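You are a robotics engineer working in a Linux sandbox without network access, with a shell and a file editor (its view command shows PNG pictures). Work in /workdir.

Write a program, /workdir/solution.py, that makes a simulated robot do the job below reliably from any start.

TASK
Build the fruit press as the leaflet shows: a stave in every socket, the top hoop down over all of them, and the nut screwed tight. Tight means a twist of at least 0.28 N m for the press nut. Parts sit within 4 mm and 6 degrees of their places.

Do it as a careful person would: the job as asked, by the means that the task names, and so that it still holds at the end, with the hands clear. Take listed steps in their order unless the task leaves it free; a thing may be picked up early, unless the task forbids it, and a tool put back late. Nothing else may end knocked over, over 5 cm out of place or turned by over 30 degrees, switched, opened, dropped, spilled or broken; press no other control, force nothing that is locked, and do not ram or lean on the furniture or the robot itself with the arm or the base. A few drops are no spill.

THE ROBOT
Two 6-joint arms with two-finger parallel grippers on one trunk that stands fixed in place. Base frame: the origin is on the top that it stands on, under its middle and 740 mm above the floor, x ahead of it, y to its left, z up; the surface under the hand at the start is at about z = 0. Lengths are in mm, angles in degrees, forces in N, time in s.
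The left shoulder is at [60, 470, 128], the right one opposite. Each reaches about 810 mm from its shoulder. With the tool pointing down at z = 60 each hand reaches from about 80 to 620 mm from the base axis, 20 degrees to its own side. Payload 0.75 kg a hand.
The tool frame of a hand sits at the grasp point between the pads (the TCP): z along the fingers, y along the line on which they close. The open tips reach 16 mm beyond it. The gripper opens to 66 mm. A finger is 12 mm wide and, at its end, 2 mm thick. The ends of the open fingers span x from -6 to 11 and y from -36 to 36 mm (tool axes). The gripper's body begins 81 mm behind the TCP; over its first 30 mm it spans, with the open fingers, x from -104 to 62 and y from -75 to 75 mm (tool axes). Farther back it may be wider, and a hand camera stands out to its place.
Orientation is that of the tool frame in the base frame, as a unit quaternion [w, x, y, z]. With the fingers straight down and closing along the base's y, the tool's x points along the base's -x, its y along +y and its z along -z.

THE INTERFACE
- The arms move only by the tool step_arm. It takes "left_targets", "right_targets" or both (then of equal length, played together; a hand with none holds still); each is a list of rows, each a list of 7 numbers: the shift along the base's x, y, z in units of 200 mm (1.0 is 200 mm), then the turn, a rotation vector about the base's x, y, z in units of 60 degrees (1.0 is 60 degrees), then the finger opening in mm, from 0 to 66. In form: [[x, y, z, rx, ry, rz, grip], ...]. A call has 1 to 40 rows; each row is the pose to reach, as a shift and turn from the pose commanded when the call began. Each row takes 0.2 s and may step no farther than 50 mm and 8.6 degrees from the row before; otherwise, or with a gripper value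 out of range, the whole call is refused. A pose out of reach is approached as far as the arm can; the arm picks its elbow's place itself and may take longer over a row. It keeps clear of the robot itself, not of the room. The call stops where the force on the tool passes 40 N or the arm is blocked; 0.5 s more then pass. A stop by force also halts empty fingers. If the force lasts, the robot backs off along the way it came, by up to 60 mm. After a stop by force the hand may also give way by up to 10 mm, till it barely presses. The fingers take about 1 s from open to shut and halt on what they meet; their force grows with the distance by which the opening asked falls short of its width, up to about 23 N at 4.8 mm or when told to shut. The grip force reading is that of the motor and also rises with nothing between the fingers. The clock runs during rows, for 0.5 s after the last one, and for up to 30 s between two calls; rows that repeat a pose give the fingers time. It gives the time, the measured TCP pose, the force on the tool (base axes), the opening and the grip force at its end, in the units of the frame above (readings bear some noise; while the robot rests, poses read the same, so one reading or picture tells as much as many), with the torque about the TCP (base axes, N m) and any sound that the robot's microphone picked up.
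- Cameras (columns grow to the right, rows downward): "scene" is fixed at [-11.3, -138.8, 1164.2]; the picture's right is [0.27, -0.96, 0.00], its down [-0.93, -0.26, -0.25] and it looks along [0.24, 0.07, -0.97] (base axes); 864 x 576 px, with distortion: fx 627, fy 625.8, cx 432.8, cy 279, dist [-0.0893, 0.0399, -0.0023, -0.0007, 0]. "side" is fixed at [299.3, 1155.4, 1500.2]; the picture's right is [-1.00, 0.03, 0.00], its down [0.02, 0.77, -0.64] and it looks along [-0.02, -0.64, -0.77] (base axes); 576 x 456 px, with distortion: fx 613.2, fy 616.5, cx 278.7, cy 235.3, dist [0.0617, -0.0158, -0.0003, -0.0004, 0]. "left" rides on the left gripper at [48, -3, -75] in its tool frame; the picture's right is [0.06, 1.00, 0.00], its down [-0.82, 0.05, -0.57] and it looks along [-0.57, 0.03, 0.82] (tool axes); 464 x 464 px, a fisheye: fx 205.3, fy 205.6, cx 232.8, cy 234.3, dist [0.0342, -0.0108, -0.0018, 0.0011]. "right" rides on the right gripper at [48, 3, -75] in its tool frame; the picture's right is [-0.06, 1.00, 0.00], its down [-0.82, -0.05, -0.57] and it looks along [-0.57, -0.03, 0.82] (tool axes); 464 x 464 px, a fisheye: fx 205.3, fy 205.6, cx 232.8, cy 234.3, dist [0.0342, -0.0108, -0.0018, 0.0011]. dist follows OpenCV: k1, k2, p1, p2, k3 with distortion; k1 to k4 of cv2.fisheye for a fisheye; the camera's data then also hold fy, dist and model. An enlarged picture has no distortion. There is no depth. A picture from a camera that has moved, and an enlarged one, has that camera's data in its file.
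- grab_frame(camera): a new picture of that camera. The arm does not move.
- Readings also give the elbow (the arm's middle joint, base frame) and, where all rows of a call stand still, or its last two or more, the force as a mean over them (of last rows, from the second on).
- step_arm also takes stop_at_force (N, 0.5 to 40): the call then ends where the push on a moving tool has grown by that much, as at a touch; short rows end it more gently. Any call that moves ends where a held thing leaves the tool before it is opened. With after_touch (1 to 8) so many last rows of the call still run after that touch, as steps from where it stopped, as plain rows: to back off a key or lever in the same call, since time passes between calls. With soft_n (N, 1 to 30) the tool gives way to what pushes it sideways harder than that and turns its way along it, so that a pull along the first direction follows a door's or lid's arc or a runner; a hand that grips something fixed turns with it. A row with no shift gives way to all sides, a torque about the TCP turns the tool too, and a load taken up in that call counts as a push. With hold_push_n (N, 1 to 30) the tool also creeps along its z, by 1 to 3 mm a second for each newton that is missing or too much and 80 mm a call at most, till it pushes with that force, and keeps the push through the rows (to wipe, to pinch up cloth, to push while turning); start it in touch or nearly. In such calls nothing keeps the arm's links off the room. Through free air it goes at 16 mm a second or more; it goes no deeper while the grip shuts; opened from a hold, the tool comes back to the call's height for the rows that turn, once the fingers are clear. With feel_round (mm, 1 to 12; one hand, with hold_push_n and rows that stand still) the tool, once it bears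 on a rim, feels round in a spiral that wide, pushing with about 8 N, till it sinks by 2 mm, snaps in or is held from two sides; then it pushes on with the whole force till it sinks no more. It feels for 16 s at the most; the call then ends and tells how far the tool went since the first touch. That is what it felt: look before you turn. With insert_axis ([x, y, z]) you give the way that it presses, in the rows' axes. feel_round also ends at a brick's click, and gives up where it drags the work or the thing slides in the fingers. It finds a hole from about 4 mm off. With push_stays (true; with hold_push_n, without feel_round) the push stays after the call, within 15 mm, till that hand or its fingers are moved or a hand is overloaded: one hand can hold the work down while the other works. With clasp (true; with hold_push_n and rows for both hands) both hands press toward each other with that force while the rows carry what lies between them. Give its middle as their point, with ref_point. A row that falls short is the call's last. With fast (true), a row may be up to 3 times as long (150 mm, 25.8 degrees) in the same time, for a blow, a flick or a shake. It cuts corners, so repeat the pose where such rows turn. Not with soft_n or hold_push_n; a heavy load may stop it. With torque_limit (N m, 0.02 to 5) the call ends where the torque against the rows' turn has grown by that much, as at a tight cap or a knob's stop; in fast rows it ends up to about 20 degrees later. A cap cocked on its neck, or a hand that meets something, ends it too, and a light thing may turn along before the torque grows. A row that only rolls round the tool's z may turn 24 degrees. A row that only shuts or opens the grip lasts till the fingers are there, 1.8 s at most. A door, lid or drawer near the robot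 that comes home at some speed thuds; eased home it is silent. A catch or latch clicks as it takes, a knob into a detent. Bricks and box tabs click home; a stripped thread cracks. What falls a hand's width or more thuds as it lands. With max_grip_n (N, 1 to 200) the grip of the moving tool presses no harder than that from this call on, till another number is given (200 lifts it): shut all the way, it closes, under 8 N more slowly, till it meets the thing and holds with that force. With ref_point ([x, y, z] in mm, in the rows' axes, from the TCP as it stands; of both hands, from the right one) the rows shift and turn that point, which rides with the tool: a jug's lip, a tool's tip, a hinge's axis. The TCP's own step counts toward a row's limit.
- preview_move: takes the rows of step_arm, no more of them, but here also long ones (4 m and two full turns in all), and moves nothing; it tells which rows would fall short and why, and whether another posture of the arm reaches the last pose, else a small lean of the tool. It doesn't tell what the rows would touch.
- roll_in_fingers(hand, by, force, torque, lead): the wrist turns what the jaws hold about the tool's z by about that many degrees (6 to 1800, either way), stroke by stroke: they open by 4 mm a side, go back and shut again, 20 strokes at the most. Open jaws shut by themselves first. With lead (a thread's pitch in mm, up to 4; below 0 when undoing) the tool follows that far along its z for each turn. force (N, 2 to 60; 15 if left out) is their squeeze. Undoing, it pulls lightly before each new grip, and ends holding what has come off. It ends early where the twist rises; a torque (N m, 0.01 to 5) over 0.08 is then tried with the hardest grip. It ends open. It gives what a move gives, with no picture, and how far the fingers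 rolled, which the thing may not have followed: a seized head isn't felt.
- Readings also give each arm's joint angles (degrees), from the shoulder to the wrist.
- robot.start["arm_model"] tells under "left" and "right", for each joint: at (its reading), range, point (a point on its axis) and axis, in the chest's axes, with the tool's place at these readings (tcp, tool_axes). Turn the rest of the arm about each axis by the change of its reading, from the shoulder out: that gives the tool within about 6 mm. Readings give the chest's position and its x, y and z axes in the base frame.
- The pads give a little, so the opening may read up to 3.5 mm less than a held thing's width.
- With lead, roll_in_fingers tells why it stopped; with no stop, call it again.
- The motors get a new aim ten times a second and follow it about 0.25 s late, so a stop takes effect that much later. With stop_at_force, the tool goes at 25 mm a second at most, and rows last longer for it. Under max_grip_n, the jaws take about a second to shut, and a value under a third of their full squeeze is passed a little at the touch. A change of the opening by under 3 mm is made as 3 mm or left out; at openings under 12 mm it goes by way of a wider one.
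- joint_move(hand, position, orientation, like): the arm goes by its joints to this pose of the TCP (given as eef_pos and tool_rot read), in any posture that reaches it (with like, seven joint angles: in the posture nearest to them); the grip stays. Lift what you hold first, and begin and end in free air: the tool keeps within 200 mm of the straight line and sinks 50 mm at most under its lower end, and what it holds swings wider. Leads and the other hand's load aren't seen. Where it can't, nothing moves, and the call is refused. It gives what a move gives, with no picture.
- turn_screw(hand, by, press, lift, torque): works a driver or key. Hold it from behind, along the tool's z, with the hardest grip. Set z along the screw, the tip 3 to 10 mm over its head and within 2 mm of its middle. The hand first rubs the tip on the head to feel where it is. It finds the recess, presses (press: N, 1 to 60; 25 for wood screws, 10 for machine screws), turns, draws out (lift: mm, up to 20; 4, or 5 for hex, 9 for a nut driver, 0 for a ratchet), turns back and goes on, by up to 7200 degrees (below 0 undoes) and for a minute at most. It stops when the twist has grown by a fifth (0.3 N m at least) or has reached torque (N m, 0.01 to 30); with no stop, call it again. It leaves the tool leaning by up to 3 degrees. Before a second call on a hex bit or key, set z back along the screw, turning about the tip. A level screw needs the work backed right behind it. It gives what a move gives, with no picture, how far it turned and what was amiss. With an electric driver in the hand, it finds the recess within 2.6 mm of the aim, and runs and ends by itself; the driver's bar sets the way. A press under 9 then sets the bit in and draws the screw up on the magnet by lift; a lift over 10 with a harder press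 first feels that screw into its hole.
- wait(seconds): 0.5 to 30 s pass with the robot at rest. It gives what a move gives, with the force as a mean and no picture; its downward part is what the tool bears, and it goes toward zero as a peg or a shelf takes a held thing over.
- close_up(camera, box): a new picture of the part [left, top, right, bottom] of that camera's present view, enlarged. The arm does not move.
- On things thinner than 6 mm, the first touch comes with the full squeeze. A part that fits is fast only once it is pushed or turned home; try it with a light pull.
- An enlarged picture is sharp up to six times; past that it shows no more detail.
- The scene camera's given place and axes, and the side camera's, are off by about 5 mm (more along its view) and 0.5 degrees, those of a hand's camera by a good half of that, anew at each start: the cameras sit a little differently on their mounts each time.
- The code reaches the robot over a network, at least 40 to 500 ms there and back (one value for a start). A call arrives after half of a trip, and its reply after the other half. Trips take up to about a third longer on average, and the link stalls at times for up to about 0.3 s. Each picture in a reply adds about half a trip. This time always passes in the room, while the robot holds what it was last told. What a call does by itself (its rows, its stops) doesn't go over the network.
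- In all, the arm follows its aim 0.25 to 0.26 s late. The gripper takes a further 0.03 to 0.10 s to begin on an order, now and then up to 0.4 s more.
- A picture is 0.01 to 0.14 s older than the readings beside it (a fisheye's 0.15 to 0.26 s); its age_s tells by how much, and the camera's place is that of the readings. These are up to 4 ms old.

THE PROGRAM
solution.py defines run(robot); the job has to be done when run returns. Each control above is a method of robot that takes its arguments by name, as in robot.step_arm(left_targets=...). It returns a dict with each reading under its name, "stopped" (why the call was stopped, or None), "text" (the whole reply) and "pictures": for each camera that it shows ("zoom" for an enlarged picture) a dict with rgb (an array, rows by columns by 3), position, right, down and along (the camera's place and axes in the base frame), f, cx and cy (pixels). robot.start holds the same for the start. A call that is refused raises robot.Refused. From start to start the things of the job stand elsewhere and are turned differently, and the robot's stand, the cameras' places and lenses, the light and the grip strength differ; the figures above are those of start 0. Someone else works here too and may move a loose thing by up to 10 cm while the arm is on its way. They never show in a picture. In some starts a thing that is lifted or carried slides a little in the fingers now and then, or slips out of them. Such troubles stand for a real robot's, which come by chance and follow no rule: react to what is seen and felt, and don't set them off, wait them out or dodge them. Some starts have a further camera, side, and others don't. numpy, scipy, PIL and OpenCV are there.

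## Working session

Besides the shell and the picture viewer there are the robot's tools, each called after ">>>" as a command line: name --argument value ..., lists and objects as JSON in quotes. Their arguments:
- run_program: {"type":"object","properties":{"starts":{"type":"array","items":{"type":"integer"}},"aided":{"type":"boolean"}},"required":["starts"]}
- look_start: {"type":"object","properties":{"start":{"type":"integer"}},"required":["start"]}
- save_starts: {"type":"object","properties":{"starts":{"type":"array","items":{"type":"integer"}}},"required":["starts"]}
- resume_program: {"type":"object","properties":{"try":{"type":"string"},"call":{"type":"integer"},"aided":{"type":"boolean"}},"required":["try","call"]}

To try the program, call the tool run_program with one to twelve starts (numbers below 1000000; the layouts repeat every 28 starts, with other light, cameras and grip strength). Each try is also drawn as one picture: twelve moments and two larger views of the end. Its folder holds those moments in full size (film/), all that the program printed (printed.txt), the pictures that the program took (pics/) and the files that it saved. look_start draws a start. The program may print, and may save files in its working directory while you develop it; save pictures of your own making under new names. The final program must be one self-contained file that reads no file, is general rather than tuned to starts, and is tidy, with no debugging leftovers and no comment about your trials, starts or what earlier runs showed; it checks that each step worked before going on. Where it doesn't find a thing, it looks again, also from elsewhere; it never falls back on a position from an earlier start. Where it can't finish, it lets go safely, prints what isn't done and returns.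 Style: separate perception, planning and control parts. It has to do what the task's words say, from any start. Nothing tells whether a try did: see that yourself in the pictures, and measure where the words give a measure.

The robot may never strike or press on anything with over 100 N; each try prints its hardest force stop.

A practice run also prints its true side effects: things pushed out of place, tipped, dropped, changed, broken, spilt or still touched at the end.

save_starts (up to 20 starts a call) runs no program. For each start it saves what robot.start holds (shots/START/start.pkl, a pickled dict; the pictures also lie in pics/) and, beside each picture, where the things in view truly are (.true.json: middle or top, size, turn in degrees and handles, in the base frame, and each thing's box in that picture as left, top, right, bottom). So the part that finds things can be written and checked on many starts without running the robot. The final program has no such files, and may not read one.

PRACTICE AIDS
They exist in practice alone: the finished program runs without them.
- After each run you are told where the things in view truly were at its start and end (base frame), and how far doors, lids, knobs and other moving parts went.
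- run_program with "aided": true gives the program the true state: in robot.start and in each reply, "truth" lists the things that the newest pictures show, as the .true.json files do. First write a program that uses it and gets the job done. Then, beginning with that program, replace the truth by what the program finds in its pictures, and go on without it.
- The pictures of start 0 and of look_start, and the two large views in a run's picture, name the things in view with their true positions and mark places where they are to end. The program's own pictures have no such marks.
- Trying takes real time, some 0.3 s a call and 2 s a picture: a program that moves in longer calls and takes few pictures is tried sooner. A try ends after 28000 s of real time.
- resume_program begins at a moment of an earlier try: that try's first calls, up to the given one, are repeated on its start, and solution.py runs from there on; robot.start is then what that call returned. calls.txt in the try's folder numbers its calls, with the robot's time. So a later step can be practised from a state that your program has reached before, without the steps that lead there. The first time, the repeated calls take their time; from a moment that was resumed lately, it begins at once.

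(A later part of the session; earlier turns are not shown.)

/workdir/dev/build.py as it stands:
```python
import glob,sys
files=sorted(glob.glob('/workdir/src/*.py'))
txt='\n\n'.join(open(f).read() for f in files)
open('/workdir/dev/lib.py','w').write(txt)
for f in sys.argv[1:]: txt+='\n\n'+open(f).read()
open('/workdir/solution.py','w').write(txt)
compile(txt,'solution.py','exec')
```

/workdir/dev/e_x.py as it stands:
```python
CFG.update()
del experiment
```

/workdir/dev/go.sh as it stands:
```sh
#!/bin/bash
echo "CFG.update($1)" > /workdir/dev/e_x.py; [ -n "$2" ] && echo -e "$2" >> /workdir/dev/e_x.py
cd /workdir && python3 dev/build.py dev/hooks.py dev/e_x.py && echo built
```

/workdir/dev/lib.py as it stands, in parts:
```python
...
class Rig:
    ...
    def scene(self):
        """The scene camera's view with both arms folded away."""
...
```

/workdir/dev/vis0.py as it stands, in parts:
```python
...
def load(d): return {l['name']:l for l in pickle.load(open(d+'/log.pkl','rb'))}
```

```bash
cd /workdir; for s in 73 108; do echo == $s; grep -v '^  slide\|^  grip\|^  trim\|see_load\|^  stroke\|see_nut\|peck\|MISFIT\|CHECKP' runs/036_start$s/log.txt | awk '/^MOVE/{m++} m==0 || /SETBACK|FOUND|candidates|END|SHOVE/' | tr -s ' ' | cut -c1-150; done
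```

```text
== 73
 go l [135.3 470.2 272.7] lean 3.9 w65.9 c2 t5 +2 
 go r [ 135.6 -469.9 272.7] lean 4.1 w65.9 c4 t9 +2 
 #0 other 0.68 n134 [-0. -0. 0. 1.4 2.4 0.9]
 #1 candidates press [(264, -72, 36), (244, -115, 1), (229, -15, 29), (230, 41, 30)] 1.3s
 #2 RIMS 0.98 n602 [-0.2 -0. -0. 0.5 -1.1 -3.5]
 #3 PRESS 0.96 n829 [-0. -0. -0.1 0. -0. -0.1]
 FOUND press [264.4 -73.7 0. ] yaw 0 lean 0
 #4 candidates rack [(157, 199, -2), (180, 46, 33), (202, 198, -2), (110, 200, -2), (255, 95, 32)] 0.8s
 #5 RACK 0.92 n624 [-0.5 0.2 -0.1 -1. -1.2 -0.4]
 #6 RACK 0.71 n483 [-0.5 0.5 0. -2.3 -1.5 1.8]
 #7 RACK 0.74 n502 [-0.5 0.3 -0. -1.7 -1.4 0.7]
 FOUND rack [155.6 198.1 0. ] yaw -2 lean 0
 #8 candidates rack [(180, 46, 33), (255, 95, 32), (388, -141, 90), (612, -640, -4), (468, -403, 140)] 1.0s
 #9 RACK 0.99 n664 [-0. 0.2 -0. -1.1 -0.5 -0.8]
 #10 RACK 0.80 n508 [-0. 0.2 -0. -1.3 -0.5 -0.4]
 #11 RACK 0.75 n499 [-0.1 0.2 -0. -1.4 -0.5 -0.4]
 FOUND rack [178.6 46. 0. ] yaw 32 lean 0
 #12 candidates leaflet [(411, -423, -2), (403, -238, 7), (381, -85, 0), (727, 76, 0), (380, 65, 0)] 0.8s
 #13 LEAFLET 0.88 n106 [-0.3 0.7 -0.2 0.4 -2.4 -3.2]
 FOUND leaflet [ 411.5 -425.9 0. ] yaw -2 lean 0
 #14 candidates top hoop [(300, -395, 0), (757, -731, 0), (690, -367, 0), (700, -333, 0), (741, -776, 0)] 0.8s
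 #15 TOP_HOOP 0.99 n385 [ 0. 0. 0. -0.8 -0.6 -0.4]
 FOUND top hoop [ 299. -396. 0.] yaw 0 lean 0
 #16 candidates lower hoop [(399, 239, 0), (-36, -175, 0), (-34, -224, 0), (382, -693, 0)] 1.0s
 #17 LOWER_HOOP 0.99 n523 [ 0.2 -0.2 -0. 0.2 -0.1 -2.8]
 FOUND lower hoop [398.8 238.7 0. ] yaw 0 lean 0
 #18 candidates press plate [(437, -75, 0), (425, -99, 0), (421, -50, 0), (133, -233, 0), (640, -717, 0)] 1.7s
 #19 PLATE 0.96 n384 [ 0.1 -0.1 -0. -0.5 -0.6 -1.3]
 FOUND press plate [436.2 -75.9 0. ] yaw 0 lean 0
 #20 candidates strainer disc [(135, -236, 0), (745, -441, 0), (741, -479, 0), (741, -369, 0), (739, -346, 0)] 1.7s
 #21 STRAINER 0.92 n349 [-0.1 0.1 -0. -0.4 -1.1 -2.4]
 FOUND strainer disc [ 134.8 -236.6 0. ] yaw 0 lean 0
 #22 candidates press block [(259, -228, 81), (235, -538, 24), (223, -516, 24), (628, -505, 92), (621, -693, 132)] 1.7s
 #23 BLOCK 0.97 n240 [ 0.1 -0.3 0. 1.3 -2.1 -5.6]
 FOUND press block [ 260.2 -230.2 0. ] yaw 81 lean 0
 #24 candidates press block [(235, -538, 24), (223, -516, 24), (628, -505, 92), (621, -693, 132), (217, -535, 116)] 1.6s
 #25 BLOCK 0.85 n197 [ 0.3 0.1 -1.1 0. -1.9 -3. ]
 FOUND press block [ 234.9 -540.4 0. ] yaw 23 lean 0
 #26 candidates press nut [(50, 307, 123), (743, -482, 83)] 1.6s
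 #27 NUT 0.95 n269 [ 0.2 -0. -0. -0.9 -0.2 -0.3]
 FOUND press nut [ 49.4 306.3 0. ] yaw 123 lean 0
 #28 candidates washer [(397, 80, 0), (400, 80, 0), (540, -667, 0), (537, -665, 0)] 1.0s
 #29 WASHER 0.99 n168 [ 0. 0.1 0. 1.6 -0.4 -4.9]
 FOUND washer [399. 79.2 0. ] yaw 0 lean 0
 #30 other 1.00 n58 [ 0. 0. 0. 3. -0.5 0.8]
 go l [-32.8 45.4 247.2] lean 14.8 w65.9 c21 t47 +1 
 #31 RIMS 0.91 n536 [ 1. 2.9 -0. -12.2 13.9 -8.3]
 #32 PRESS 0.89 n722 [0. 0. 0.8 0.2 0.1 0. ]
 #33 RIMS 0.91 n539 [ 1. 2.9 0. 4. -4.1 -8.2]
 #34 PRESS 0.89 n725 [ 0. -0. 0.8 -0. -0.1 0. ]
 go l [-70.5 54.5 249.7] lean 23.4 w65.9 c23 t54 +1 
 #35 RIMS 0.92 n548 [-0.2 -0. 0. 1.8 -0.8 0.4]
 #36 PRESS 0.91 n761 [-0. -0. 0.5 0. -0. 0.1]
 #37 RIMS 0.92 n548 [-0.2 -0. 0. 3.4 0.8 0.4]
 #38 PRESS 0.91 n762 [-0. -0. 0.5 0. -0. 0.1]
 go l [-52.8 130.7 247.7] lean 35.0 w65.9 c25 t61 +1 
 #39 RIMS 0.86 n512 [ 0.2 -0.3 0. -0.3 -0.9 -1.2]
 #40 PRESS 0.85 n703 [-0.1 0. 0.6 -0. -0. 0.1]
 #41 RIMS 0.86 n517 [ 0.2 -0.3 0. 1.2 0.7 -1.2]
 #42 PRESS 0.86 n707 [-0. -0. -2.1 0. 0. 0.1]
 go l [ 19.3 64.2 250.1] lean 19.1 w65.9 c27 t67 +1 
 #43 RIMS 0.94 n560 [-0.1 -0.1 -0. 0.1 0.4 -0. ]
 #44 PRESS 0.91 n754 [-0. -0. 0.2 0. -0.1 0. ]
 #45 RIMS 0.94 n559 [-0.1 -0.1 -0. 1.7 -2.9 -0. ]
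 #46 PRESS 0.91 n754 [-0. -0. 0.2 -0. -0.1 -0. ]
 #47 other 0.98 n57 [ 0.1 -0. -0.1 1. 0.6 -1.3]
 go l [-120.1 547.5 279.3] lean 6.4 w65.9 c32 t80 +1 
 go r [-27. -47.5 246.8] lean 14.7 w65.9 c33 t85 +1 
 #48 RIMS 0.95 n565 [ -1.9 -2.3 -0. 3.8 -3.7 -10.2]
 #49 PRESS 0.93 n775 [ 0. -0. -0.7 0.1 0. 0. ]
 #50 RIMS 0.95 n566 [ -1.9 -2.3 -0. 5.4 7.6 -10.2]
 #51 PRESS 0.94 n777 [ 0. -0. -0.7 -0.1 0.1 0. ]
 go r [ 2.2 -84.8 249.1] lean 23.1 w65.9 c35 t92 +1 
 #52 RIMS 0.92 n552 [ 0.3 0.1 0. -2.1 2.5 0.1]
 #53 PRESS 0.91 n762 [ 0. -0. 0.6 0. 0.1 -0. ]
 #54 RIMS 0.92 n547 [ 0.3 0.1 0. -5.4 4.1 0.1]
 #55 PRESS 0.91 n761 [0.1 0. 0.6 0. 0.1 0. ]
 go r [ -64. -124.7 249.8] lean 34.6 w65.9 c37 t100 +1 
 #56 RIMS 0.92 n550 [-0.1 0.2 -0. 0.6 0.5 0.1]
 #57 PRESS 0.91 n761 [ 0. -0. 0.3 0. 0. 0. ]
 #58 RIMS 0.92 n550 [-0. 0.3 -0. 2.2 -2.8 0.1]
 #59 PRESS 0.91 n761 [ 0. -0. 0.3 0. 0. 0. ]
 go r [-62.8 -27.9 249.6] lean 19.2 w65.9 c39 t106 +1 
 #60 RIMS 0.93 n552 [ 0.1 0. -0. -0.2 -0.4 0. ]
 #61 PRESS 0.92 n768 [-0. 0. -0.7 0. -0. -0. ]
 #62 RIMS 0.93 n552 [ 0.1 0. -0. 1.4 -3.7 0. ]
 #63 PRESS 0.92 n768 [-0. 0. -0.7 0. -0. -0. ]
END calls 576 clock 1356 cpu 202
== 108
 go l [136.8 470.5 272.3] lean 4.4 w65.9 c2 t4 +2 
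 go r [ 135.3 -469.7 273.2] lean 4.1 w65.9 c4 t7 +2 
 #0 other 0.79 n136 [-0. -0. -0.4 -5.5 4.2 -5.6]
 #1 candidates press [(312, 133, 36), (299, 179, 0), (311, 65, 13), (359, 109, 9), (248, 148, 14)] 1.0s
 #2 RIMS 0.99 n610 [ 0.1 -0.1 -0. 0.5 -0.4 -2.7]
 #3 PRESS 0.95 n834 [ 0. -0. -0. 0. 0. -0.1]
 FOUND press [312.9 133. 0. ] yaw 0 lean 0
 #4 candidates rack [(381, 389, 3), (372, 283, 167), (321, 284, 168), (307, 361, 5), (434, 368, -5)] 0.8s
 #5 RACK 0.97 n641 [ 0.2 -0.1 0.1 -0.4 -0.9 0.8]
 #6 RACK 0.76 n504 [ 0.2 -0.1 0.1 -0.6 -1.2 1.2]
 #7 RACK 0.77 n504 [ 0.2 -0. 0.1 -0.8 -1.2 1.6]
 FOUND rack [380.4 388.1 0. ] yaw 3 lean 0
 #8 candidates rack [(372, 283, 167), (321, 284, 168), (449, 254, 167), (654, -360, 170), (478, -19, 170)] 1.3s
 #9 RACK 0.97 n644 [-0. 0.1 0. -0.3 -0.9 -0.1]
 #10 RACK 0.76 n501 [-0. 0.1 0.1 -0.5 -1. 0.4]
 #11 RACK 0.75 n504 [-0. 0.1 0.1 -0.4 -1.1 0.3]
 FOUND rack [371.6 282.1 0. ] yaw 167 lean 0
 #12 candidates leaflet [(541, -195, -2), (543, -333, 0), (545, -77, -2), (473, 216, 0), (474, 447, 0)] 1.0s
 #13 LEAFLET 1.00 n142 [ 0.2 2.7 0.1 -3.9 -0.6 8.1]
 FOUND leaflet [ 537.2 -195.2 0. ] yaw -2 lean 0
 #14 candidates top hoop [(393, -269, 0)] 0.6s
 #15 TOP_HOOP 0.99 n389 [ 0.2 0.3 0. -0.9 -0.6 1.7]
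 FOUND top hoop [ 392.1 -269.7 0. ] yaw 0 lean 0
 #16 candidates lower hoop [(405, 635, 0), (162, -599, 0)] 0.6s
 #17 LOWER_HOOP 0.99 n518 [ 0.1 0. -0. -1. -1.9 1.1]
 FOUND lower hoop [404.2 632.8 0. ] yaw 0 lean 0
 #18 candidates press plate [(445, 7, 0), (454, -16, 0), (446, 33, 0), (241, -84, 0)] 1.5s
 #19 PLATE 0.96 n409 [ 0.1 0.2 -0. 0. -0.9 -1.2]
 FOUND press plate [445. 6.1 0. ] yaw 0 lean 0
 #20 candidates strainer disc [(243, -84, 0), (760, -404, 0), (265, -99, 0), (229, -95, 0), (234, -52, 0)] 1.6s
 #21 STRAINER 0.89 n348 [ 0.2 0.2 -0. 0.3 -0.8 -2.8]
 FOUND strainer disc [243.8 -84.5 0. ] yaw -0 lean 0
 #22 candidates press block [(156, -215, 27), (130, 90, 28), (743, -200, 88), (165, -236, 25), (136, 65, 29)] 1.5s
 #23 BLOCK 0.91 n227 [-0.2 0.2 -0.6 0.1 -0.8 -2.2]
 FOUND press block [ 156. -215.9 0. ] yaw 27 lean 0
 #24 candidates press block [(130, 90, 28), (741, -384, 87), (743, -200, 88), (136, 65, 29)] 1.5s
 #25 BLOCK 0.87 n217 [-0.5 0.3 0.2 0.1 -0.3 -5.6]
 FOUND press block [130.4 89.7 0. ] yaw 28 lean 0
 #26 candidates press nut [(191, 646, 14), (156, 643, 86), (192, 671, 119)] 1.3s
 #27 NUT 0.63 n42 [-0. -0. 0.5 0. -0.4 -1.5]
 #28 NUT 0.61 n17 [-0.1 0.2 -0. -0.3 2.8 11.9]
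 #29 NUT 0.61 n14 [ 0. -0. -0.6 -1.1 -0.1 -1.8]
 #30 candidates washer [(180, 431, 0), (180, 430, 0), (180, 431, 0), (466, 434, 0), (715, -421, 0)] 1.2s
 #31 WASHER 0.96 n162 [ 0.2 0.1 -0. 0.1 -0.9 -0.7]
 FOUND washer [180.3 430.3 0. ] yaw 0 lean 0
 #32 other 1.00 n58 [-0. 0. 0.1 -2.9 -3.5 -0.3]
 go l [-37.7 38.1 247.9] lean 14.9 w65.9 c23 t39 +1 
 #33 RIMS 0.89 n527 [ 1.5 -0.8 -0. 0.5 2.2 -9.6]
 #34 PRESS 0.88 n728 [ 0. 0. -0.3 -0. -0. 0. ]
 #35 RIMS 0.88 n525 [ 1.5 -0.8 -0. 2.1 -1. -9.6]
 #36 PRESS 0.88 n728 [-0. -0. -0.3 0. -0. -0. ]
 go l [-80.6 33.6 247.3] lean 22.9 w65.9 c25 t45 +1 
 #37 RIMS 0.91 n543 [-0.6 -0.3 0. 1.8 -1.6 0.7]
 #38 PRESS 0.89 n748 [-0. -0. 0.2 0. -0. 0. ]
 #39 RIMS 0.91 n543 [-0.6 -0.3 0. -1.5 0. 0.7]
 #40 PRESS 0.89 n749 [-0. -0. 0.2 0. -0. 0. ]
 go l [-85.6 110.7 248.7] lean 34.9 w65.9 c27 t52 +1 
 #41 RIMS 0.89 n535 [ 0.2 -0.1 -0. 0.3 -0.8 -0.7]
 #42 PRESS 0.89 n748 [-0. 0. 0.7 -0. -0. 0. ]
 #43 RIMS 0.89 n534 [ 0.2 -0.1 -0. 1.8 0.8 -0.7]
 #44 PRESS 0.89 n747 [-0. 0. 0.7 0. -0. 0. ]
 go l [ -0.1 68.3 249.9] lean 18.9 w65.9 c29 t58 +1 
 #45 RIMS 0.93 n556 [-0. -0. -0. -0.4 -0.3 0.3]
 #46 PRESS 0.92 n767 [-0. 0. 0.3 -0. -0. 0. ]
 #47 RIMS 0.93 n556 [-0. -0. -0. 1.2 1.3 0.3]
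 #48 PRESS 0.92 n767 [-0. 0. 0.3 -0. -0. 0. ]
 go l [-52.6 387.7 289.5] lean 0.4 w65.9 c31 t67 +1 
 #49 RACK 0.89 n251 [ 0.1 -0.1 0. 5.8 6.8 2.1]
 #50 candidates press nut [(188, 659, 17), (106, 397, 56), (341, 338, 27), (158, 644, 30), (228, 667, 13)] 1.2s
 #51 NUT 0.88 n249 [ 0.1 -0.3 -0.1 0.7 -0.1 3.3]
 FOUND press nut [188.7 658.9 0. ] yaw 17 lean 0
 #52 other 1.00 n58 [ 0.1 0. -0.1 -2.9 4.9 6.3]
 go l [-171.9 340. 281.3] lean 4.8 w65.9 c38 t75 +1 
 go r [-30.5 -66.6 240.7] lean 20.9 w65.9 c39 t81 +1 
 #53 RIMS 0.95 n566 [ -2.9 -0.2 -0. 5.2 -13.4 -17.6]
 #54 PRESS 0.94 n784 [-0. -0. -0.7 0.2 0.1 -0. ]
 #55 RIMS 0.95 n565 [ -2.9 -0.2 -0. 1.9 7.7 -17.6]
 #56 PRESS 0.94 n784 [-0. -0. -0.7 -0.1 0. -0. ]
 go r [ 5.7 -91.1 246.9] lean 24.8 w65.9 c41 t88 +1 
 #57 RIMS 0.90 n540 [-0.4 0.1 0. -1.6 -0.8 -0.6]
 #58 PRESS 0.91 n759 [ 0. -0. 0.5 0. 0. 0. ]
 #59 RIMS 0.90 n539 [-0.4 0.1 0. -4.9 5.7 -0.6]
 #60 PRESS 0.91 n759 [ 0. -0. 0.5 0.1 0.1 0. ]
 go r [ -52.7 -130. 249.1] lean 34.9 w65.9 c43 t94 +1 
 #61 RIMS 0.90 n537 [ 0.2 0.5 0. 0.3 -0.6 -1.3]
 #62 PRESS 0.91 n760 [ 0. 0. 0.6 0. 0. -0. ]
 #63 RIMS 0.90 n541 [ 0.2 0.5 0. -3. 1. -1.3]
 #64 PRESS 0.91 n761 [ 0. 0. 0.6 0. 0.1 -0. ]
 go r [-66.9 -53.1 243.9] lean 24.1 w65.9 c45 t101 +1 
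 #65 RIMS 0.91 n543 [ 0.3 -0.4 -0. 0.3 -0.1 0.2]
 #66 PRESS 0.90 n749 [-0. 0. 0.6 0. -0. -0. ]
 #67 RIMS 0.91 n541 [ 0.3 -0.4 -0. 1.9 -3.4 0.2]
 #68 PRESS 0.90 n750 [-0. 0. 0.6 -0. -0. -0. ]
END calls 623 clock 1285 cpu 206
```

```bash
cd /workdir; grep "CHECKPOINT\|^MOVE" runs/036_start73/log.txt | tr -s ' ' | cut -c1-130 | head -30; python3 - <<'E'
import json,glob
f=sorted(glob.glob('/workdir/shots/*/pics/*scene.true.json'))[0]
d=json.load(open(f)); print(f); print([ (t.get('name')) for t in (d if isinstance(d,list) else d.get('things',d))])
E
```

```text
CHECKPOINT call 40
MOVE strainer disc right grasp 1 cost 4.3 drop 66 from [ 134.8 -236.6 0. ] to [ 0. 0. 40.] (6.0s)
CHECKPOINT call 65
MOVE lower hoop left grasp 8 cost 5.1 drop 5 from [398.8 238.7 0. ] to [ 0. 0. 62.] (2.5s)
CHECKPOINT call 88
MOVE stave right grasp 4 cost 2.1 drop 0 from [102.7 -2.4 6. ] to [46.6 33.9 40. ] (2.5s)
CHECKPOINT call 111
MOVE stave left grasp 4 cost 2.0 drop 0 from [260.8 90.5 7.5] to [17.8 54.8 40. ] (2.2s)
CHECKPOINT call 138
MOVE stave right grasp 4 cost 1.7 drop 0 from [147.7 18.5 7. ] to [ 17.8 -54.8 40. ] (1.8s)
CHECKPOINT call 168
MOVE stave right grasp 4 cost 1.9 drop 0 from [185.3 42.8 7.2] to [57.6 0. 40. ] (1.3s)
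CHECKPOINT call 191
MOVE stave right grasp 4 cost 2.6 drop 0 from [223.4 66.4 5.3] to [ 46.6 -33.9 40. ] (1.4s)
CHECKPOINT call 217
MOVE stave right grasp 7 cost 6.2 drop 0 from [110.6 199.5 6. ] to [-17.8 -54.8 40. ] (0.8s)
CHECKPOINT call 243
MOVE stave left grasp 5 cost 3.4 drop 0 from [ 69.8 194.6 3.5] to [-46.6 -33.9 40. ] (0.7s)
CHECKPOINT call 270
MOVE stave left grasp 3 cost 2.6 drop 0 from [162. 197.7 10.8] to [-17.8 54.8 40. ] (0.3s)
CHECKPOINT call 297
MOVE stave left grasp 4 cost 2.4 drop 0 from [206.9 193.2 10.8] to [-57.6 0. 40. ] (0.3s)
CHECKPOINT call 321
MOVE stave left grasp 4 cost 2.2 drop 0 from [251.3 194.1 8.5] to [-46.6 33.9 40. ] (0.2s)
CHECKPOINT call 345
MOVE top hoop right grasp 5 cost 1.6 drop 0 from [ 299. -396. 0.] to [ 0. 0. 134.5] (0.5s)
CHECKPOINT call 366
MOVE press plate right grasp 2 cost 4.1 drop 66 from [436.2 -75.9 0. ] to [ 0. 0. 55.] (7.1s)
CHECKPOINT call 391
MOVE press block right grasp 4 cost 3.1 drop 24 from [ 234.9 -540.4 0. ] to [ 0. 0. 80.] (1.5s)
/workdir/shots/0/pics/000_scene.true.json
['strainer disc', 'lower hoop', 'top hoop', 'oak stave', 'oak stave', 'oak stave', 'oak stave', 'oak stave', 'oak stave', 'oak stave', 'oak stave', 'oak stave', 'oak stave', 'press plate', 'press block', 'press block']
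```

```bash
cd /workdir; dev/go.sh "restore='036_start73/state_138.pkl',fills=4" "def prepare(b):\n    w=b.world; r1,r2=[t for t in w.things if t.kind is EMPTY_RACK]\n    w.place(r1,r1.pose@upright(45,0))\n    w.place(r2,shifted(r2.pose,np.array([-45,55,0.]))@upright(0,0,0,-18))"; cat dev/e_x.py
```

```text
built
CFG.update(restore='036_start73/state_138.pkl',fills=4)
def prepare(b):
    w=b.world; r1,r2=[t for t in w.things if t.kind is EMPTY_RACK]
    w.place(r1,r1.pose@upright(45,0))
    w.place(r2,shifted(r2.pose,np.array([-45,55,0.]))@upright(0,0,0,-18))
```

>>> resume_program --try "036_start73" --call 138

```text
start 73: the program ran to its end; ended at 1239 s after 401 calls; force stops 2, the hardest at 43 N; side effects: none; picture: runs/037_start73/film.png
truly, at the start (base frame, mm): strainer disc middle [136.0, -235.0, 8.0], turned -65.0 degrees; lower hoop middle [401.0, 240.0, 10.0], turned -8.0 degrees; top hoop middle [300.0, -395.0, 10.0], turned -77.0 degrees; oak stave middle [105.0, -1.0, 61.0], turned 32.0 degrees; oak stave middle [143.0, 23.0, 61.0], turned 32.0 degrees; oak stave middle [181.0, 47.0, 61.0], turned 32.0 degrees; oak stave middle [219.0, 71.0, 61.0], turned 32.0 degrees; oak stave middle [257.0, 96.0, 61.0], turned 32.0 degrees; oak stave middle [68.0, 203.0, 61.0], turned -2.0 degrees; oak stave middle [113.0, 202.0, 61.0], turned -2.0 degrees; oak stave middle [158.0, 200.0, 61.0], turned -2.0 degrees; oak stave middle [203.0, 199.0, 61.0], turned -2.0 degrees; oak stave middle [248.0, 197.0, 61.0], turned -2.0 degrees; press plate middle [437.0, -75.0, 13.0], turned -136.0 degrees; press block middle [236.0, -539.0, 20.0], turned -157.0 degrees; press block middle [260.0, -227.0, 20.0], turned -99.0 degrees
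truly, at the end (base frame, mm): strainer disc middle [261.0, -69.0, 48.0], turned -81.0 degrees; lower hoop middle [261.0, -70.0, 72.0], turned -112.0 degrees; top hoop middle [300.0, -395.0, 10.0], turned -77.0 degrees; oak stave middle [307.0, -36.0, 95.0], turned 36.0 degrees; oak stave middle [368.0, -223.0, 5.0], turned 115.0 degrees; oak stave middle [181.0, 47.0, 61.0], turned 32.0 degrees; oak stave middle [307.0, -104.0, 95.0], turned -36.0 degrees; oak stave middle [278.0, -15.0, 95.0], turned 72.0 degrees; oak stave middle [318.0, -70.0, 95.0], turned 0.0 degrees; oak stave middle [113.0, 202.0, 61.0], turned -2.0 degrees; oak stave middle [158.0, 200.0, 61.0], turned -2.0 degrees; oak stave middle [243.0, -125.0, 95.0], turned -108.0 degrees; oak stave middle [278.0, -124.0, 95.0], turned -72.0 degrees; press plate middle [437.0, -75.0, 13.0], turned -136.0 degrees; press block middle [236.0, -539.0, 20.0], turned -157.0 degrees; press block middle [260.0, -227.0, 20.0], turned -99.0 degrees
Setback: the rack has moved
Setback: the rack has moved
Setback: the stave is not seen where it should be
Setback: the stave is not seen in the hand
Setback: the right arm was stopped: stopped in row 6 (right hand): the held thing left the tool; the commanded pose is now the measured one
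Setback: the stave is not seen in the hand
Setback: the fingers did not get to the stave
Setback: the stave is not seen where it should be
['a stave is not fitted', 'a stave is not fitted', 'a stave is not fitted', 'a stave is not fitted', 'a top hoop is not fitted', 'a press plate is not fitted', 'a press block is not fitted', 'a press block is not fitted', 'a washer is not fitted', 'a press nut is not fitted', 'the press nut is not tight']
```

```bash
cd /workdir; grep -v '^  slide\|^  grip\|^  trim\|^  stroke\|see_nut' runs/037_start73/log.txt | tr -s ' ' | cut -c1-170 | head -150
```

```text
CHECKPOINT call 138
MOVE stave right grasp 4 cost 2.1 drop 0 from [97.1 86.4 6.9] to [ 17.8 -54.8 40. ] (1.0s)
 go l [-121.7 547.3 284.3] lean 6.8 w17.6 c139 t342 +1 
 go r [-167.3 162.6 168.4] lean 9.8 w17.6 c140 t350 +1 
 #0 other 0.20 n96 [ -0.4 -0.3 -2.2 6.9 -18.3 1.2]
 #1 other 0.08 n36 [ -0.1 -0.1 -0.8 -11.7 -25.6 -0. ]
 #2 other 0.28 n129 [ -0.1 0.2 3.3 -1.1 -23.6 -2.5]
 #3 other 0.76 n172 [ -4.1 2.3 -14.1 10.8 80.3 16.4]
 #4 other 0.55 n142 [ 0.2 -0.5 -3.6 -19.3 79.1 6.7]
 #5 other 0.74 n159 [ -0.3 -1.4 -20.2 -23.4 82.4 -1.9]
SETBACK the rack has moved c143 fill/persist/advance/take/approach
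 go r [-123.4 -397.1 279. ] lean 5.4 w25.9 c144 t361 +1 
 #6 TOP_HOOP 0.99 n385 [ 0.1 0. 0. -0. 0. -1.4]
 #7 PLATE 0.95 n378 [ 0.1 -0.1 0. 0. -0.1 -3.3]
 #8 BLOCK 0.97 n240 [ 0. -0.4 0. 0.2 -0.1 -7.2]
 #9 BLOCK 0.88 n219 [ 0.4 -0.1 -0. 0.3 -0.5 -3.9]
 #10 NUT 0.95 n270 [ 0.2 -0.1 0. -0. -0. -1.6]
 #11 WASHER 0.99 n168 [ 0. 0. 0. 0.7 -0. -2. ]
CHECKPOINT call 151
MOVE stave left grasp 10 cost 5.3 drop 2.5 from [290.5 193.9 6. ] to [ 17.8 -54.8 40. ] (1.3s)
 go l [ 20.2 266.5 168.7] lean 35.1 w17.6 c152 t373 +1 
 #12 RACK 0.54 n85 [ 0.1 0.5 -0.5 7.3 -2. 2.2]
 #13 RACK 0.96 n92 [-0.2 0. -0. 6.7 -2.8 4. ]
SETBACK the rack has moved c154 fill/persist/advance/take/approach
 go l [-120.3 544.8 285.6] lean 7.6 w43.9 c155 t380 +1 
 #14 TOP_HOOP 0.99 n385 [ 0.1 0. 0. -0. 0. -1.4]
 #15 PLATE 0.95 n378 [ 0.1 -0.1 0. 0. -0.1 -3.3]
 #16 BLOCK 0.97 n240 [ 0. -0.4 0. 0.1 -0. -7.2]
 #17 BLOCK 0.87 n216 [ 0.4 -0.1 -0. 0.4 -0.5 -4. ]
 #18 NUT 0.95 n271 [ 0.2 -0.1 0. -0. -0. -1.7]
 #19 WASHER 0.99 n168 [ 0. 0. 0. 0.7 -0. -2.1]
CHECKPOINT call 162
MOVE stave left grasp 10 cost 7.3 drop 2.5 from [252.2 192.5 9.9] to [ 17.8 -54.8 40. ] (1.6s)
 go l [-10.2 269.3 174.2] lean 35.1 w43.9 c163 t391 +1 
 #20 RACK 0.96 n105 [-0.1 0. -0.3 -0.2 0.2 -0.1]
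 #21 STAVE 0.93 n158 [-0.1 0.1 0.4 -0.5 0.1 0.7]
 #22 STAVE 0.85 n126 [-0. 0.1 0.1 0.3 -1.1 0.6]
 #23 STAVE 0.88 n163 [-0.4 -0.6 -0. 0.1 0.7 0.8]
 see_load l [-12.6 267.4 63.5] lean 0.2 w26.6 c175 t406 +2 [-0. 0.7 0.2 -0.4 -0.4 -1.7]
 go l [ 15.1 -55.7 102. ] lean 1.0 w26.6 c176 t417 +1 
 #24 STAVE 0.91 n129 [0. 0.1 0.2 0.1 0.7 0.1]
 see_load l [ 14.8 -54.5 107.8] lean 0.6 w26.6 c178 t419 +2 [-0.1 0.7 0. -0.3 -0.4 -1.8]
 #25 other 0.95 n259 [ 0.4 0.1 -0. -0.6 3.4 -1.7]
 peck=True l [ 17.3 -53.6 50.9] lean 0.7 w26.6 c187 t433 +7 
 #26 STAVE 0.00 n0 [0. 0. 0. 0. 0. 0.]
 #27 STAVE 0.00 n0 [0. 0. 0. 0. 0. 0.]
SETBACK the stave is not seen where it should be c192 fill/persist/advance/leave/locate
 go l [-120. 543.8 276.1] lean 6.6 w35.6 c193 t449 +1 
 #28 TOP_HOOP 0.99 n385 [ 0.1 0. 0. -0. 0. -1.4]
 #29 PLATE 0.96 n380 [ 0.1 -0.1 0. 0. -0.1 -3.3]
 #30 BLOCK 0.97 n240 [ 0. -0.4 0. 0.1 -0. -7. ]
 #31 BLOCK 0.86 n213 [ 0.4 -0.1 -0. 0.3 -0.5 -4. ]
 #32 NUT 0.95 n270 [ 0.2 -0.1 0. -0. -0. -1.7]
 #33 WASHER 0.99 n168 [ 0. 0. 0. 0.7 -0. -2.1]
CHECKPOINT call 200
 #35 scored [(np.float64(0.77), [276, -126, 101], 3), (np.float64(0.77), [276, -126, 101], 3), (np.float64(0.73), [272, -124, 110], 3)]
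 #36 scored [(np.float64(0.9), [141, 22, 67], 2), (np.float64(0.89), [143, 21, 56], 2), (np.float64(0.88), [143, 21, 57], 179)]
 #37 scored [(np.float64(0.26), [264, -113, 116], 135), (np.float64(0.24), [271, -110, 55], 70), (np.float64(0.18), [223, -85, 174], 112)]
 #38 scored [(np.float64(0.89), [145, 20, 53], 178), (np.float64(0.88), [145, 20, 54], 178), (np.float64(0.4), [144, 21, 92], 171)]
 #39 scored [(np.float64(0.19), [245, -83, 50], 8), (np.float64(0.15), [247, -86, 56], 1), (np.float64(0.1), [244, -80, 95], 11)]
 #34 suspects stave at [ 282.3 -128.4 95. ] [(0.9, [141, 22, 67], 2), (0.89, [145, 20, 53], 178), (0.77, [276, -126, 101], 3)] 29.0s
 go l [-138.7 188.3 267. ] lean 25.1 w35.6 c208 t493 +1 
 #40 other 0.58 n126 [-0.1 -0.2 -0.1 2.3 13.7 -1.5]
 #41 scored [(np.float64(0.8), [147, 6, 63], 0), (np.float64(0.76), [146, 7, 64], 1), (np.float64(0.64), [144, 13, 75], 2)]
 #41 SECOND stave 0.80 at [146.6 6. 63.1] lean 0
MOVE stave right grasp 3 cost 1.8 drop 0 from [146.5 5.6 8.1] to [ 17.8 -54.8 40. ] (2.5s)
 go l [-119.8 544.2 278.2] lean 6.8 w65.9 c212 t506 +1 
 go r [-119.1 84. 168.3] lean 0.1 w25.9 c213 t512 +1 
 #42 STAVE 0.88 n231 [ 1.5 0.6 0.2 -1. 15.8 -0.8]
 #43 STAVE 0.90 n190 [-0. -0.3 0. 0.3 -0.3 -0.5]
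 #44 STAVE 0.95 n157 [-0.5 -0.8 -0.2 -0. 0.1 1.5]
 see_load r [-117.9 93.5 43.1] lean 0.7 w8.6 c223 t526 +1 [-1. -0.6 0.2 -0. 0.6 -1.9]
 go r [ 23.6 -50.9 118. ] lean 3.8 w9.0 c225 t539 +2 
 #45 STAVE 0.40 n69 [ 0.4 0.3 2.3 -0.4 -0.1 2.1]
 #46 STAVE 0.38 n62 [ 0.8 2. -5.8 -3. 7.3 -2.5]
 #47 STAVE 0.33 n55 [-1. -1.1 0.2 -1.5 -0.8 -1.1]
 #48 STAVE 0.41 n57 [-1.3 -2.1 0.1 2.3 0.6 2.1]
 #49 STAVE 0.40 n74 [1.3 0.9 0.3 3.2 0.9 1.9]
 #50 STAVE 0.24 n23 [-4.8 -0.8 6.3 -0.8 2.1 0.7]
 #51 STAVE 0.31 n36 [-2.9 -2.7 3.7 -1. 2.2 -1. ]
 #52 STAVE 0.22 n20 [-0.8 3.6 2.9 -2. 2.6 -2.1]
 #53 STAVE 0.24 n31 [-2.6 -0.2 2.8 1.1 3. 0.7]
 #54 STAVE 0.66 n97 [-0.8 0.4 6.4 -7.2 8.8 -2. ]
 #55 STAVE 0.49 n45 [ 0.3 -4.9 -0.3 0.4 10.3 -0.3]
 #56 STAVE 0.64 n98 [ 10.3 4.3 -12.6 -2.8 7. 6.6]
 #57 STAVE 0.44 n38 [ 3.7 -7.9 -0.2 -6.9 6.5 -5. ]
 #58 STAVE 0.32 n42 [ -4.6 13.5 -15. 1.7 6.1 3.4]
 #59 STAVE 0.83 n19 [-1.6 2.7 6.3 -6.6 8.8 3.4]
 #60 STAVE 0.38 n39 [ 7.6 4.6 4.4 9.7 -0.5 -0.1]
SETBACK the stave is not seen in the hand c229 persist/advance/leave/insert/see_load
 go r [-155.8 -141.8 12.5] lean 1.6 w8.6 c231 t551 +1 
 #61 STAVE 0.30 n63 [ 0. 3.2 -5.6 0.8 -2.5 -1.1]
 #62 STAVE 0.50 n81 [ 0.3 -0.9 -6.8 19.4 30.3 -9.7]
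SETBACK the stave is not seen where it should be c236 persist/free_hands/put_down/leave/locate
 go r [-124.2 -395. 281. ] lean 5.8 w17.6 c237 t562 +1 
 #63 TOP_HOOP 0.99 n385 [ 0.1 0. 0. -0. 0. -1.4]
 #64 PLATE 0.96 n380 [ 0.1 -0.1 0. 0. -0.1 -3.3]
 #65 BLOCK 0.97 n241 [ 0. -0.4 0. 0.1 -0. -7.1]
 #66 BLOCK 0.87 n215 [ 0.4 -0.1 -0. 0.3 -0.5 -3.9]
 #67 NUT 0.95 n270 [ 0.2 -0.1 0. -0. -0. -1.6]
 #68 WASHER 0.99 n168 [ 0. 0. 0. 0.7 -0. -2.1]
CHECKPOINT call 244
 #70 scored [(np.float64(0.0), [111, -207, 52], 7), (np.float64(0.0), [112, -201, 54], 0)]
 #71 scored [(np.float64(0.91), [139, -136, 9], 91), (np.float64(0.88), [138, -135, 12], 90), (np.float64(0.67), [128, -129, 49], 111)]
 #72 scored [(np.float64(0.44), [138, -102, 46], 34), (np.float64(0.42), [141, -81, 57], 20), (np.float64(0.41), [141, -83, 55], 26)]
 #73 scored [(np.float64(0.53), [115, -148, 67], 35), (np.float64(0.45), [113, -152, 70], 34), (np.float64(0.43), [109, -140, 91], 151)]
 #74 scored [(np.float64(0.21), [240, -97, 92], 25), (np.float64(0.09), [257, -100, 58], 0)]
 #69 suspects stave at [ 110. -210. 55.6] [(0.91, [139, -136, 9], 91), (0.53, [115, -148, 67], 35), (0.44, [138, -102, 46], 34)] 27.9s
 go r [-145.8 -152.2 204.9] lean 24.2 w17.6 c252 t603 +1 
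 #75 other 0.81 n361 [ 0.2 -0. -0.5 1.2 1.3 1.6]
 #76 scored [(np.float64(0.92), [145, -144, 7], 90), (np.float64(0.88), [145, -144, 7], 90), (np.float64(0.88), [145, -144, 7], 90)]
 #76 SECOND stave 0.92 at [ 145.3 -143.7 7.2] lean 90
MOVE stave right grasp 154 cost 4.8 drop 0 RELAY from [162.7 -91.6 6.9] to [-137.7 -218.5 5. ] (5.8s)
 go r [-124.3 -89.2 68.1] lean 0.5 w65.5 c256 t620 +1 
 #77 STAVE 0.94 n190 [ 0.5 -0.3 -0.5 1.6 4.4 2.7]
 #78 STAVE 0.94 n181 [ 0.4 1. 0. 0.1 0. -0.1]
 #79 STAVE 0.87 n190 [ 0.2 -0.1 0.6 0.7 0.8 0.4]
 see_load r [-124.4 -11.8 49. ] lean 90.6 w27.0 c267 t635 +1 [-0.7 -0.1 0.4 0.1 -0. 1.6]
 go r [-171.3 -115.2 28.3] lean 89.8 w27.0 c268 t641 +1 
 #80 STAVE 0.92 n211 [ 0.4 -0.1 0.2 1. -1.5 4.8]
CHECKPOINT call 272
MOVE stave right grasp 14 cost 9.0 drop 0 from [ 94. -189.2 9.8] to [ 17.8 -54.8 40. ] (0.4s)
 go r [-170. -118.6 69.4] lean 29.7 w36.0 c273 t652 +1 
 #81 STAVE 0.96 n183 [ 0.4 0.1 0. -0.5 2. -1.3]
 #82 STAVE 0.95 n168 [-0.1 0.1 0. -0.1 -0.2 -0.5]
 #83 STAVE 0.97 n147 [ 0.1 -0.2 0.3 -0. 0.3 0.8]
 see_load r [-136. -216.8 39.9] lean 89.2 w26.6 c283 t665 +1 [ 0.2 -0.2 -0. -0.3 -0. -0.9]
 go r [ 0.4 -50.9 99.8] lean 2.8 w28.8 c284 t676 +1 
 #84 STAVE 0.58 n103 [-1.6 9.7 -1.1 -0.1 0.3 -3. ]
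 #85 STAVE 0.91 n140 [-5.1 11.1 -0.1 0.2 -1.4 -3.6]
 see_load r [-16.1 -52.9 99.1] lean 12.5 w28.8 c286 t676 +2 [-9.6 1.3 1.2 -1.8 0.4 0.9]
 #86 other 0.70 n239 [-0. 0. -0.3 -0.1 -0.2 0.7]
 #87 other 0.69 n238 [-0.1 -0. -0.6 -0.1 -0.2 0.7]
 ! step_arm stopped in row 6 (right hand): the held thing left the tool; the commanded pose is now the measured one | right joints allow a turn about the tool's z of: [29
SETBACK the right arm was stopped: stopped in row 6 (right hand): the held thing left the tool; the commanded pose is now the measured one c288 insert/slide/follow/follow
 go r [-123.9 -397.8 282.1] lean 6.9 w36.0 c292 t694 +2 
 #88 TOP_HOOP 0.99 n385 [ 0.1 0. 0. -0. -0. -1.4]
 #89 PLATE 0.96 n379 [ 0.1 -0.1 0. 0. -0.1 -3.3]
 #90 BLOCK 0.97 n240 [ 0. -0.4 0. 0.1 -0. -7.1]
 #91 BLOCK 0.86 n214 [ 0.4 -0.1 -0. 0.3 -0.5 -4. ]
 #92 NUT 0.95 n270 [ 0.2 -0.1 0. -0. -0. -1.6]
 #93 WASHER 0.99 n168 [ 0. 0. 0. 0.6 -0. -2. ]
CHECKPOINT call 299
 #95 scored [(np.float64(0.77), [280, -128, 86], 1), (np.float64(0.75), [276, -126, 100], 3), (np.float64(0.72), [272, -124, 110], 4)]
 #96 scored [(np.float64(0.0), [303, -109, 75], 3), (np.float64(0.0), [315, -115, 51], 1)]
 #97 scored [(np.float64(0.81), [278, -127, 93], 2), (np.float64(0.66), [273, -125, 96], 2), (np.float64(0.5), [283, -125, 99], 10)]
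 #98 scored [(np.float64(0.94), [148, -163, 4], 90), (np.float64(0.89), [148, -164, 3], 90), (np.float64(0.65), [147, -162, 11], 91)]
 #99 scored [(np.float64(0.55), [143, -182, 33], 163), (np.float64(0.53), [144, -183, 31], 16), (np.float64(0.52), [144, -168, 24], 148)]
 #100 scored [(np.float64(0.2), [223, -89, 177], 111), (np.float64(0.14), [263, -115, 58], 98), (np.float64(0.13), [253, -105, 54], 1)]
 #101 scored [(np.float64(0.28), [262, -111, 110], 127), (np.float64(0.26), [272, -136, 55], 1), (np.float64(0.25), [271, -135, 55], 3)]
```

```bash
cd /workdir/dev; export OMP_NUM_THREADS=1 PYTHONPATH=/workdir/dev:$PYTHONPATH; python3 dv.py 37 2 3 13 20 24 25 26 27; cat > /tmp/t.py <<'E'
import glob,re,collections,numpy as np
S=collections.defaultdict(list)
for f in sorted(glob.glob('/workdir/runs/0[23][0-9]_start*/log.txt')):
    if int(f.split('/')[3][:3])<25: continue
    for l in open(f):
        m=re.match(r'    #(\d+) (\w+) ([\d.]+) n(\d+) \[(.*)\]',l)
        if m and float(m[3])>.6: S[m[2]].append(int(m[4]))
        if m and int(m[4])<12 and m[2]=='STAVE': print(f,l.strip())
for k,v in S.items(): print(k,len(v),np.percentile(v,[0,0.5,2,10,50,90]).round())
E
python3 /tmp/t.py
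```

```text
/workdir/runs/037_start73/log.txt #26 STAVE 0.00 n0 [0. 0. 0. 0. 0. 0.]
/workdir/runs/037_start73/log.txt #27 STAVE 0.00 n0 [0. 0. 0. 0. 0. 0.]
other 944 [ 56.  57.  58. 134. 408. 528.]
RIMS 491 [365. 410. 457. 506. 540. 562.]
PRESS 585 [142. 200. 236. 458. 745. 773.]
RACK 138 [ 92. 101. 173. 265. 550. 637.]
LEAFLET 29 [ 92.  92.  93.  97. 135. 142.]
TOP_HOOP 219 [162. 164. 189. 200. 240. 386.]
LOWER_HOOP 183 [128. 144. 166. 210. 313. 515.]
PLATE 210 [ 70.  99. 186. 213. 313. 405.]
STRAINER 204 [ 92. 177. 183. 196. 238. 338.]
BLOCK 488 [ 80.  81.  90. 116. 171. 231.]
NUT 653 [ 14. 120. 143. 173. 202. 268.]
WASHER 251 [ 70.  71.  73. 101. 156. 166.]
STAVE 1637 [ 19.  89. 123. 146. 170. 193.]
EMPTY_RACK 2 [ 14.  15.  19.  37. 130. 222.]
```

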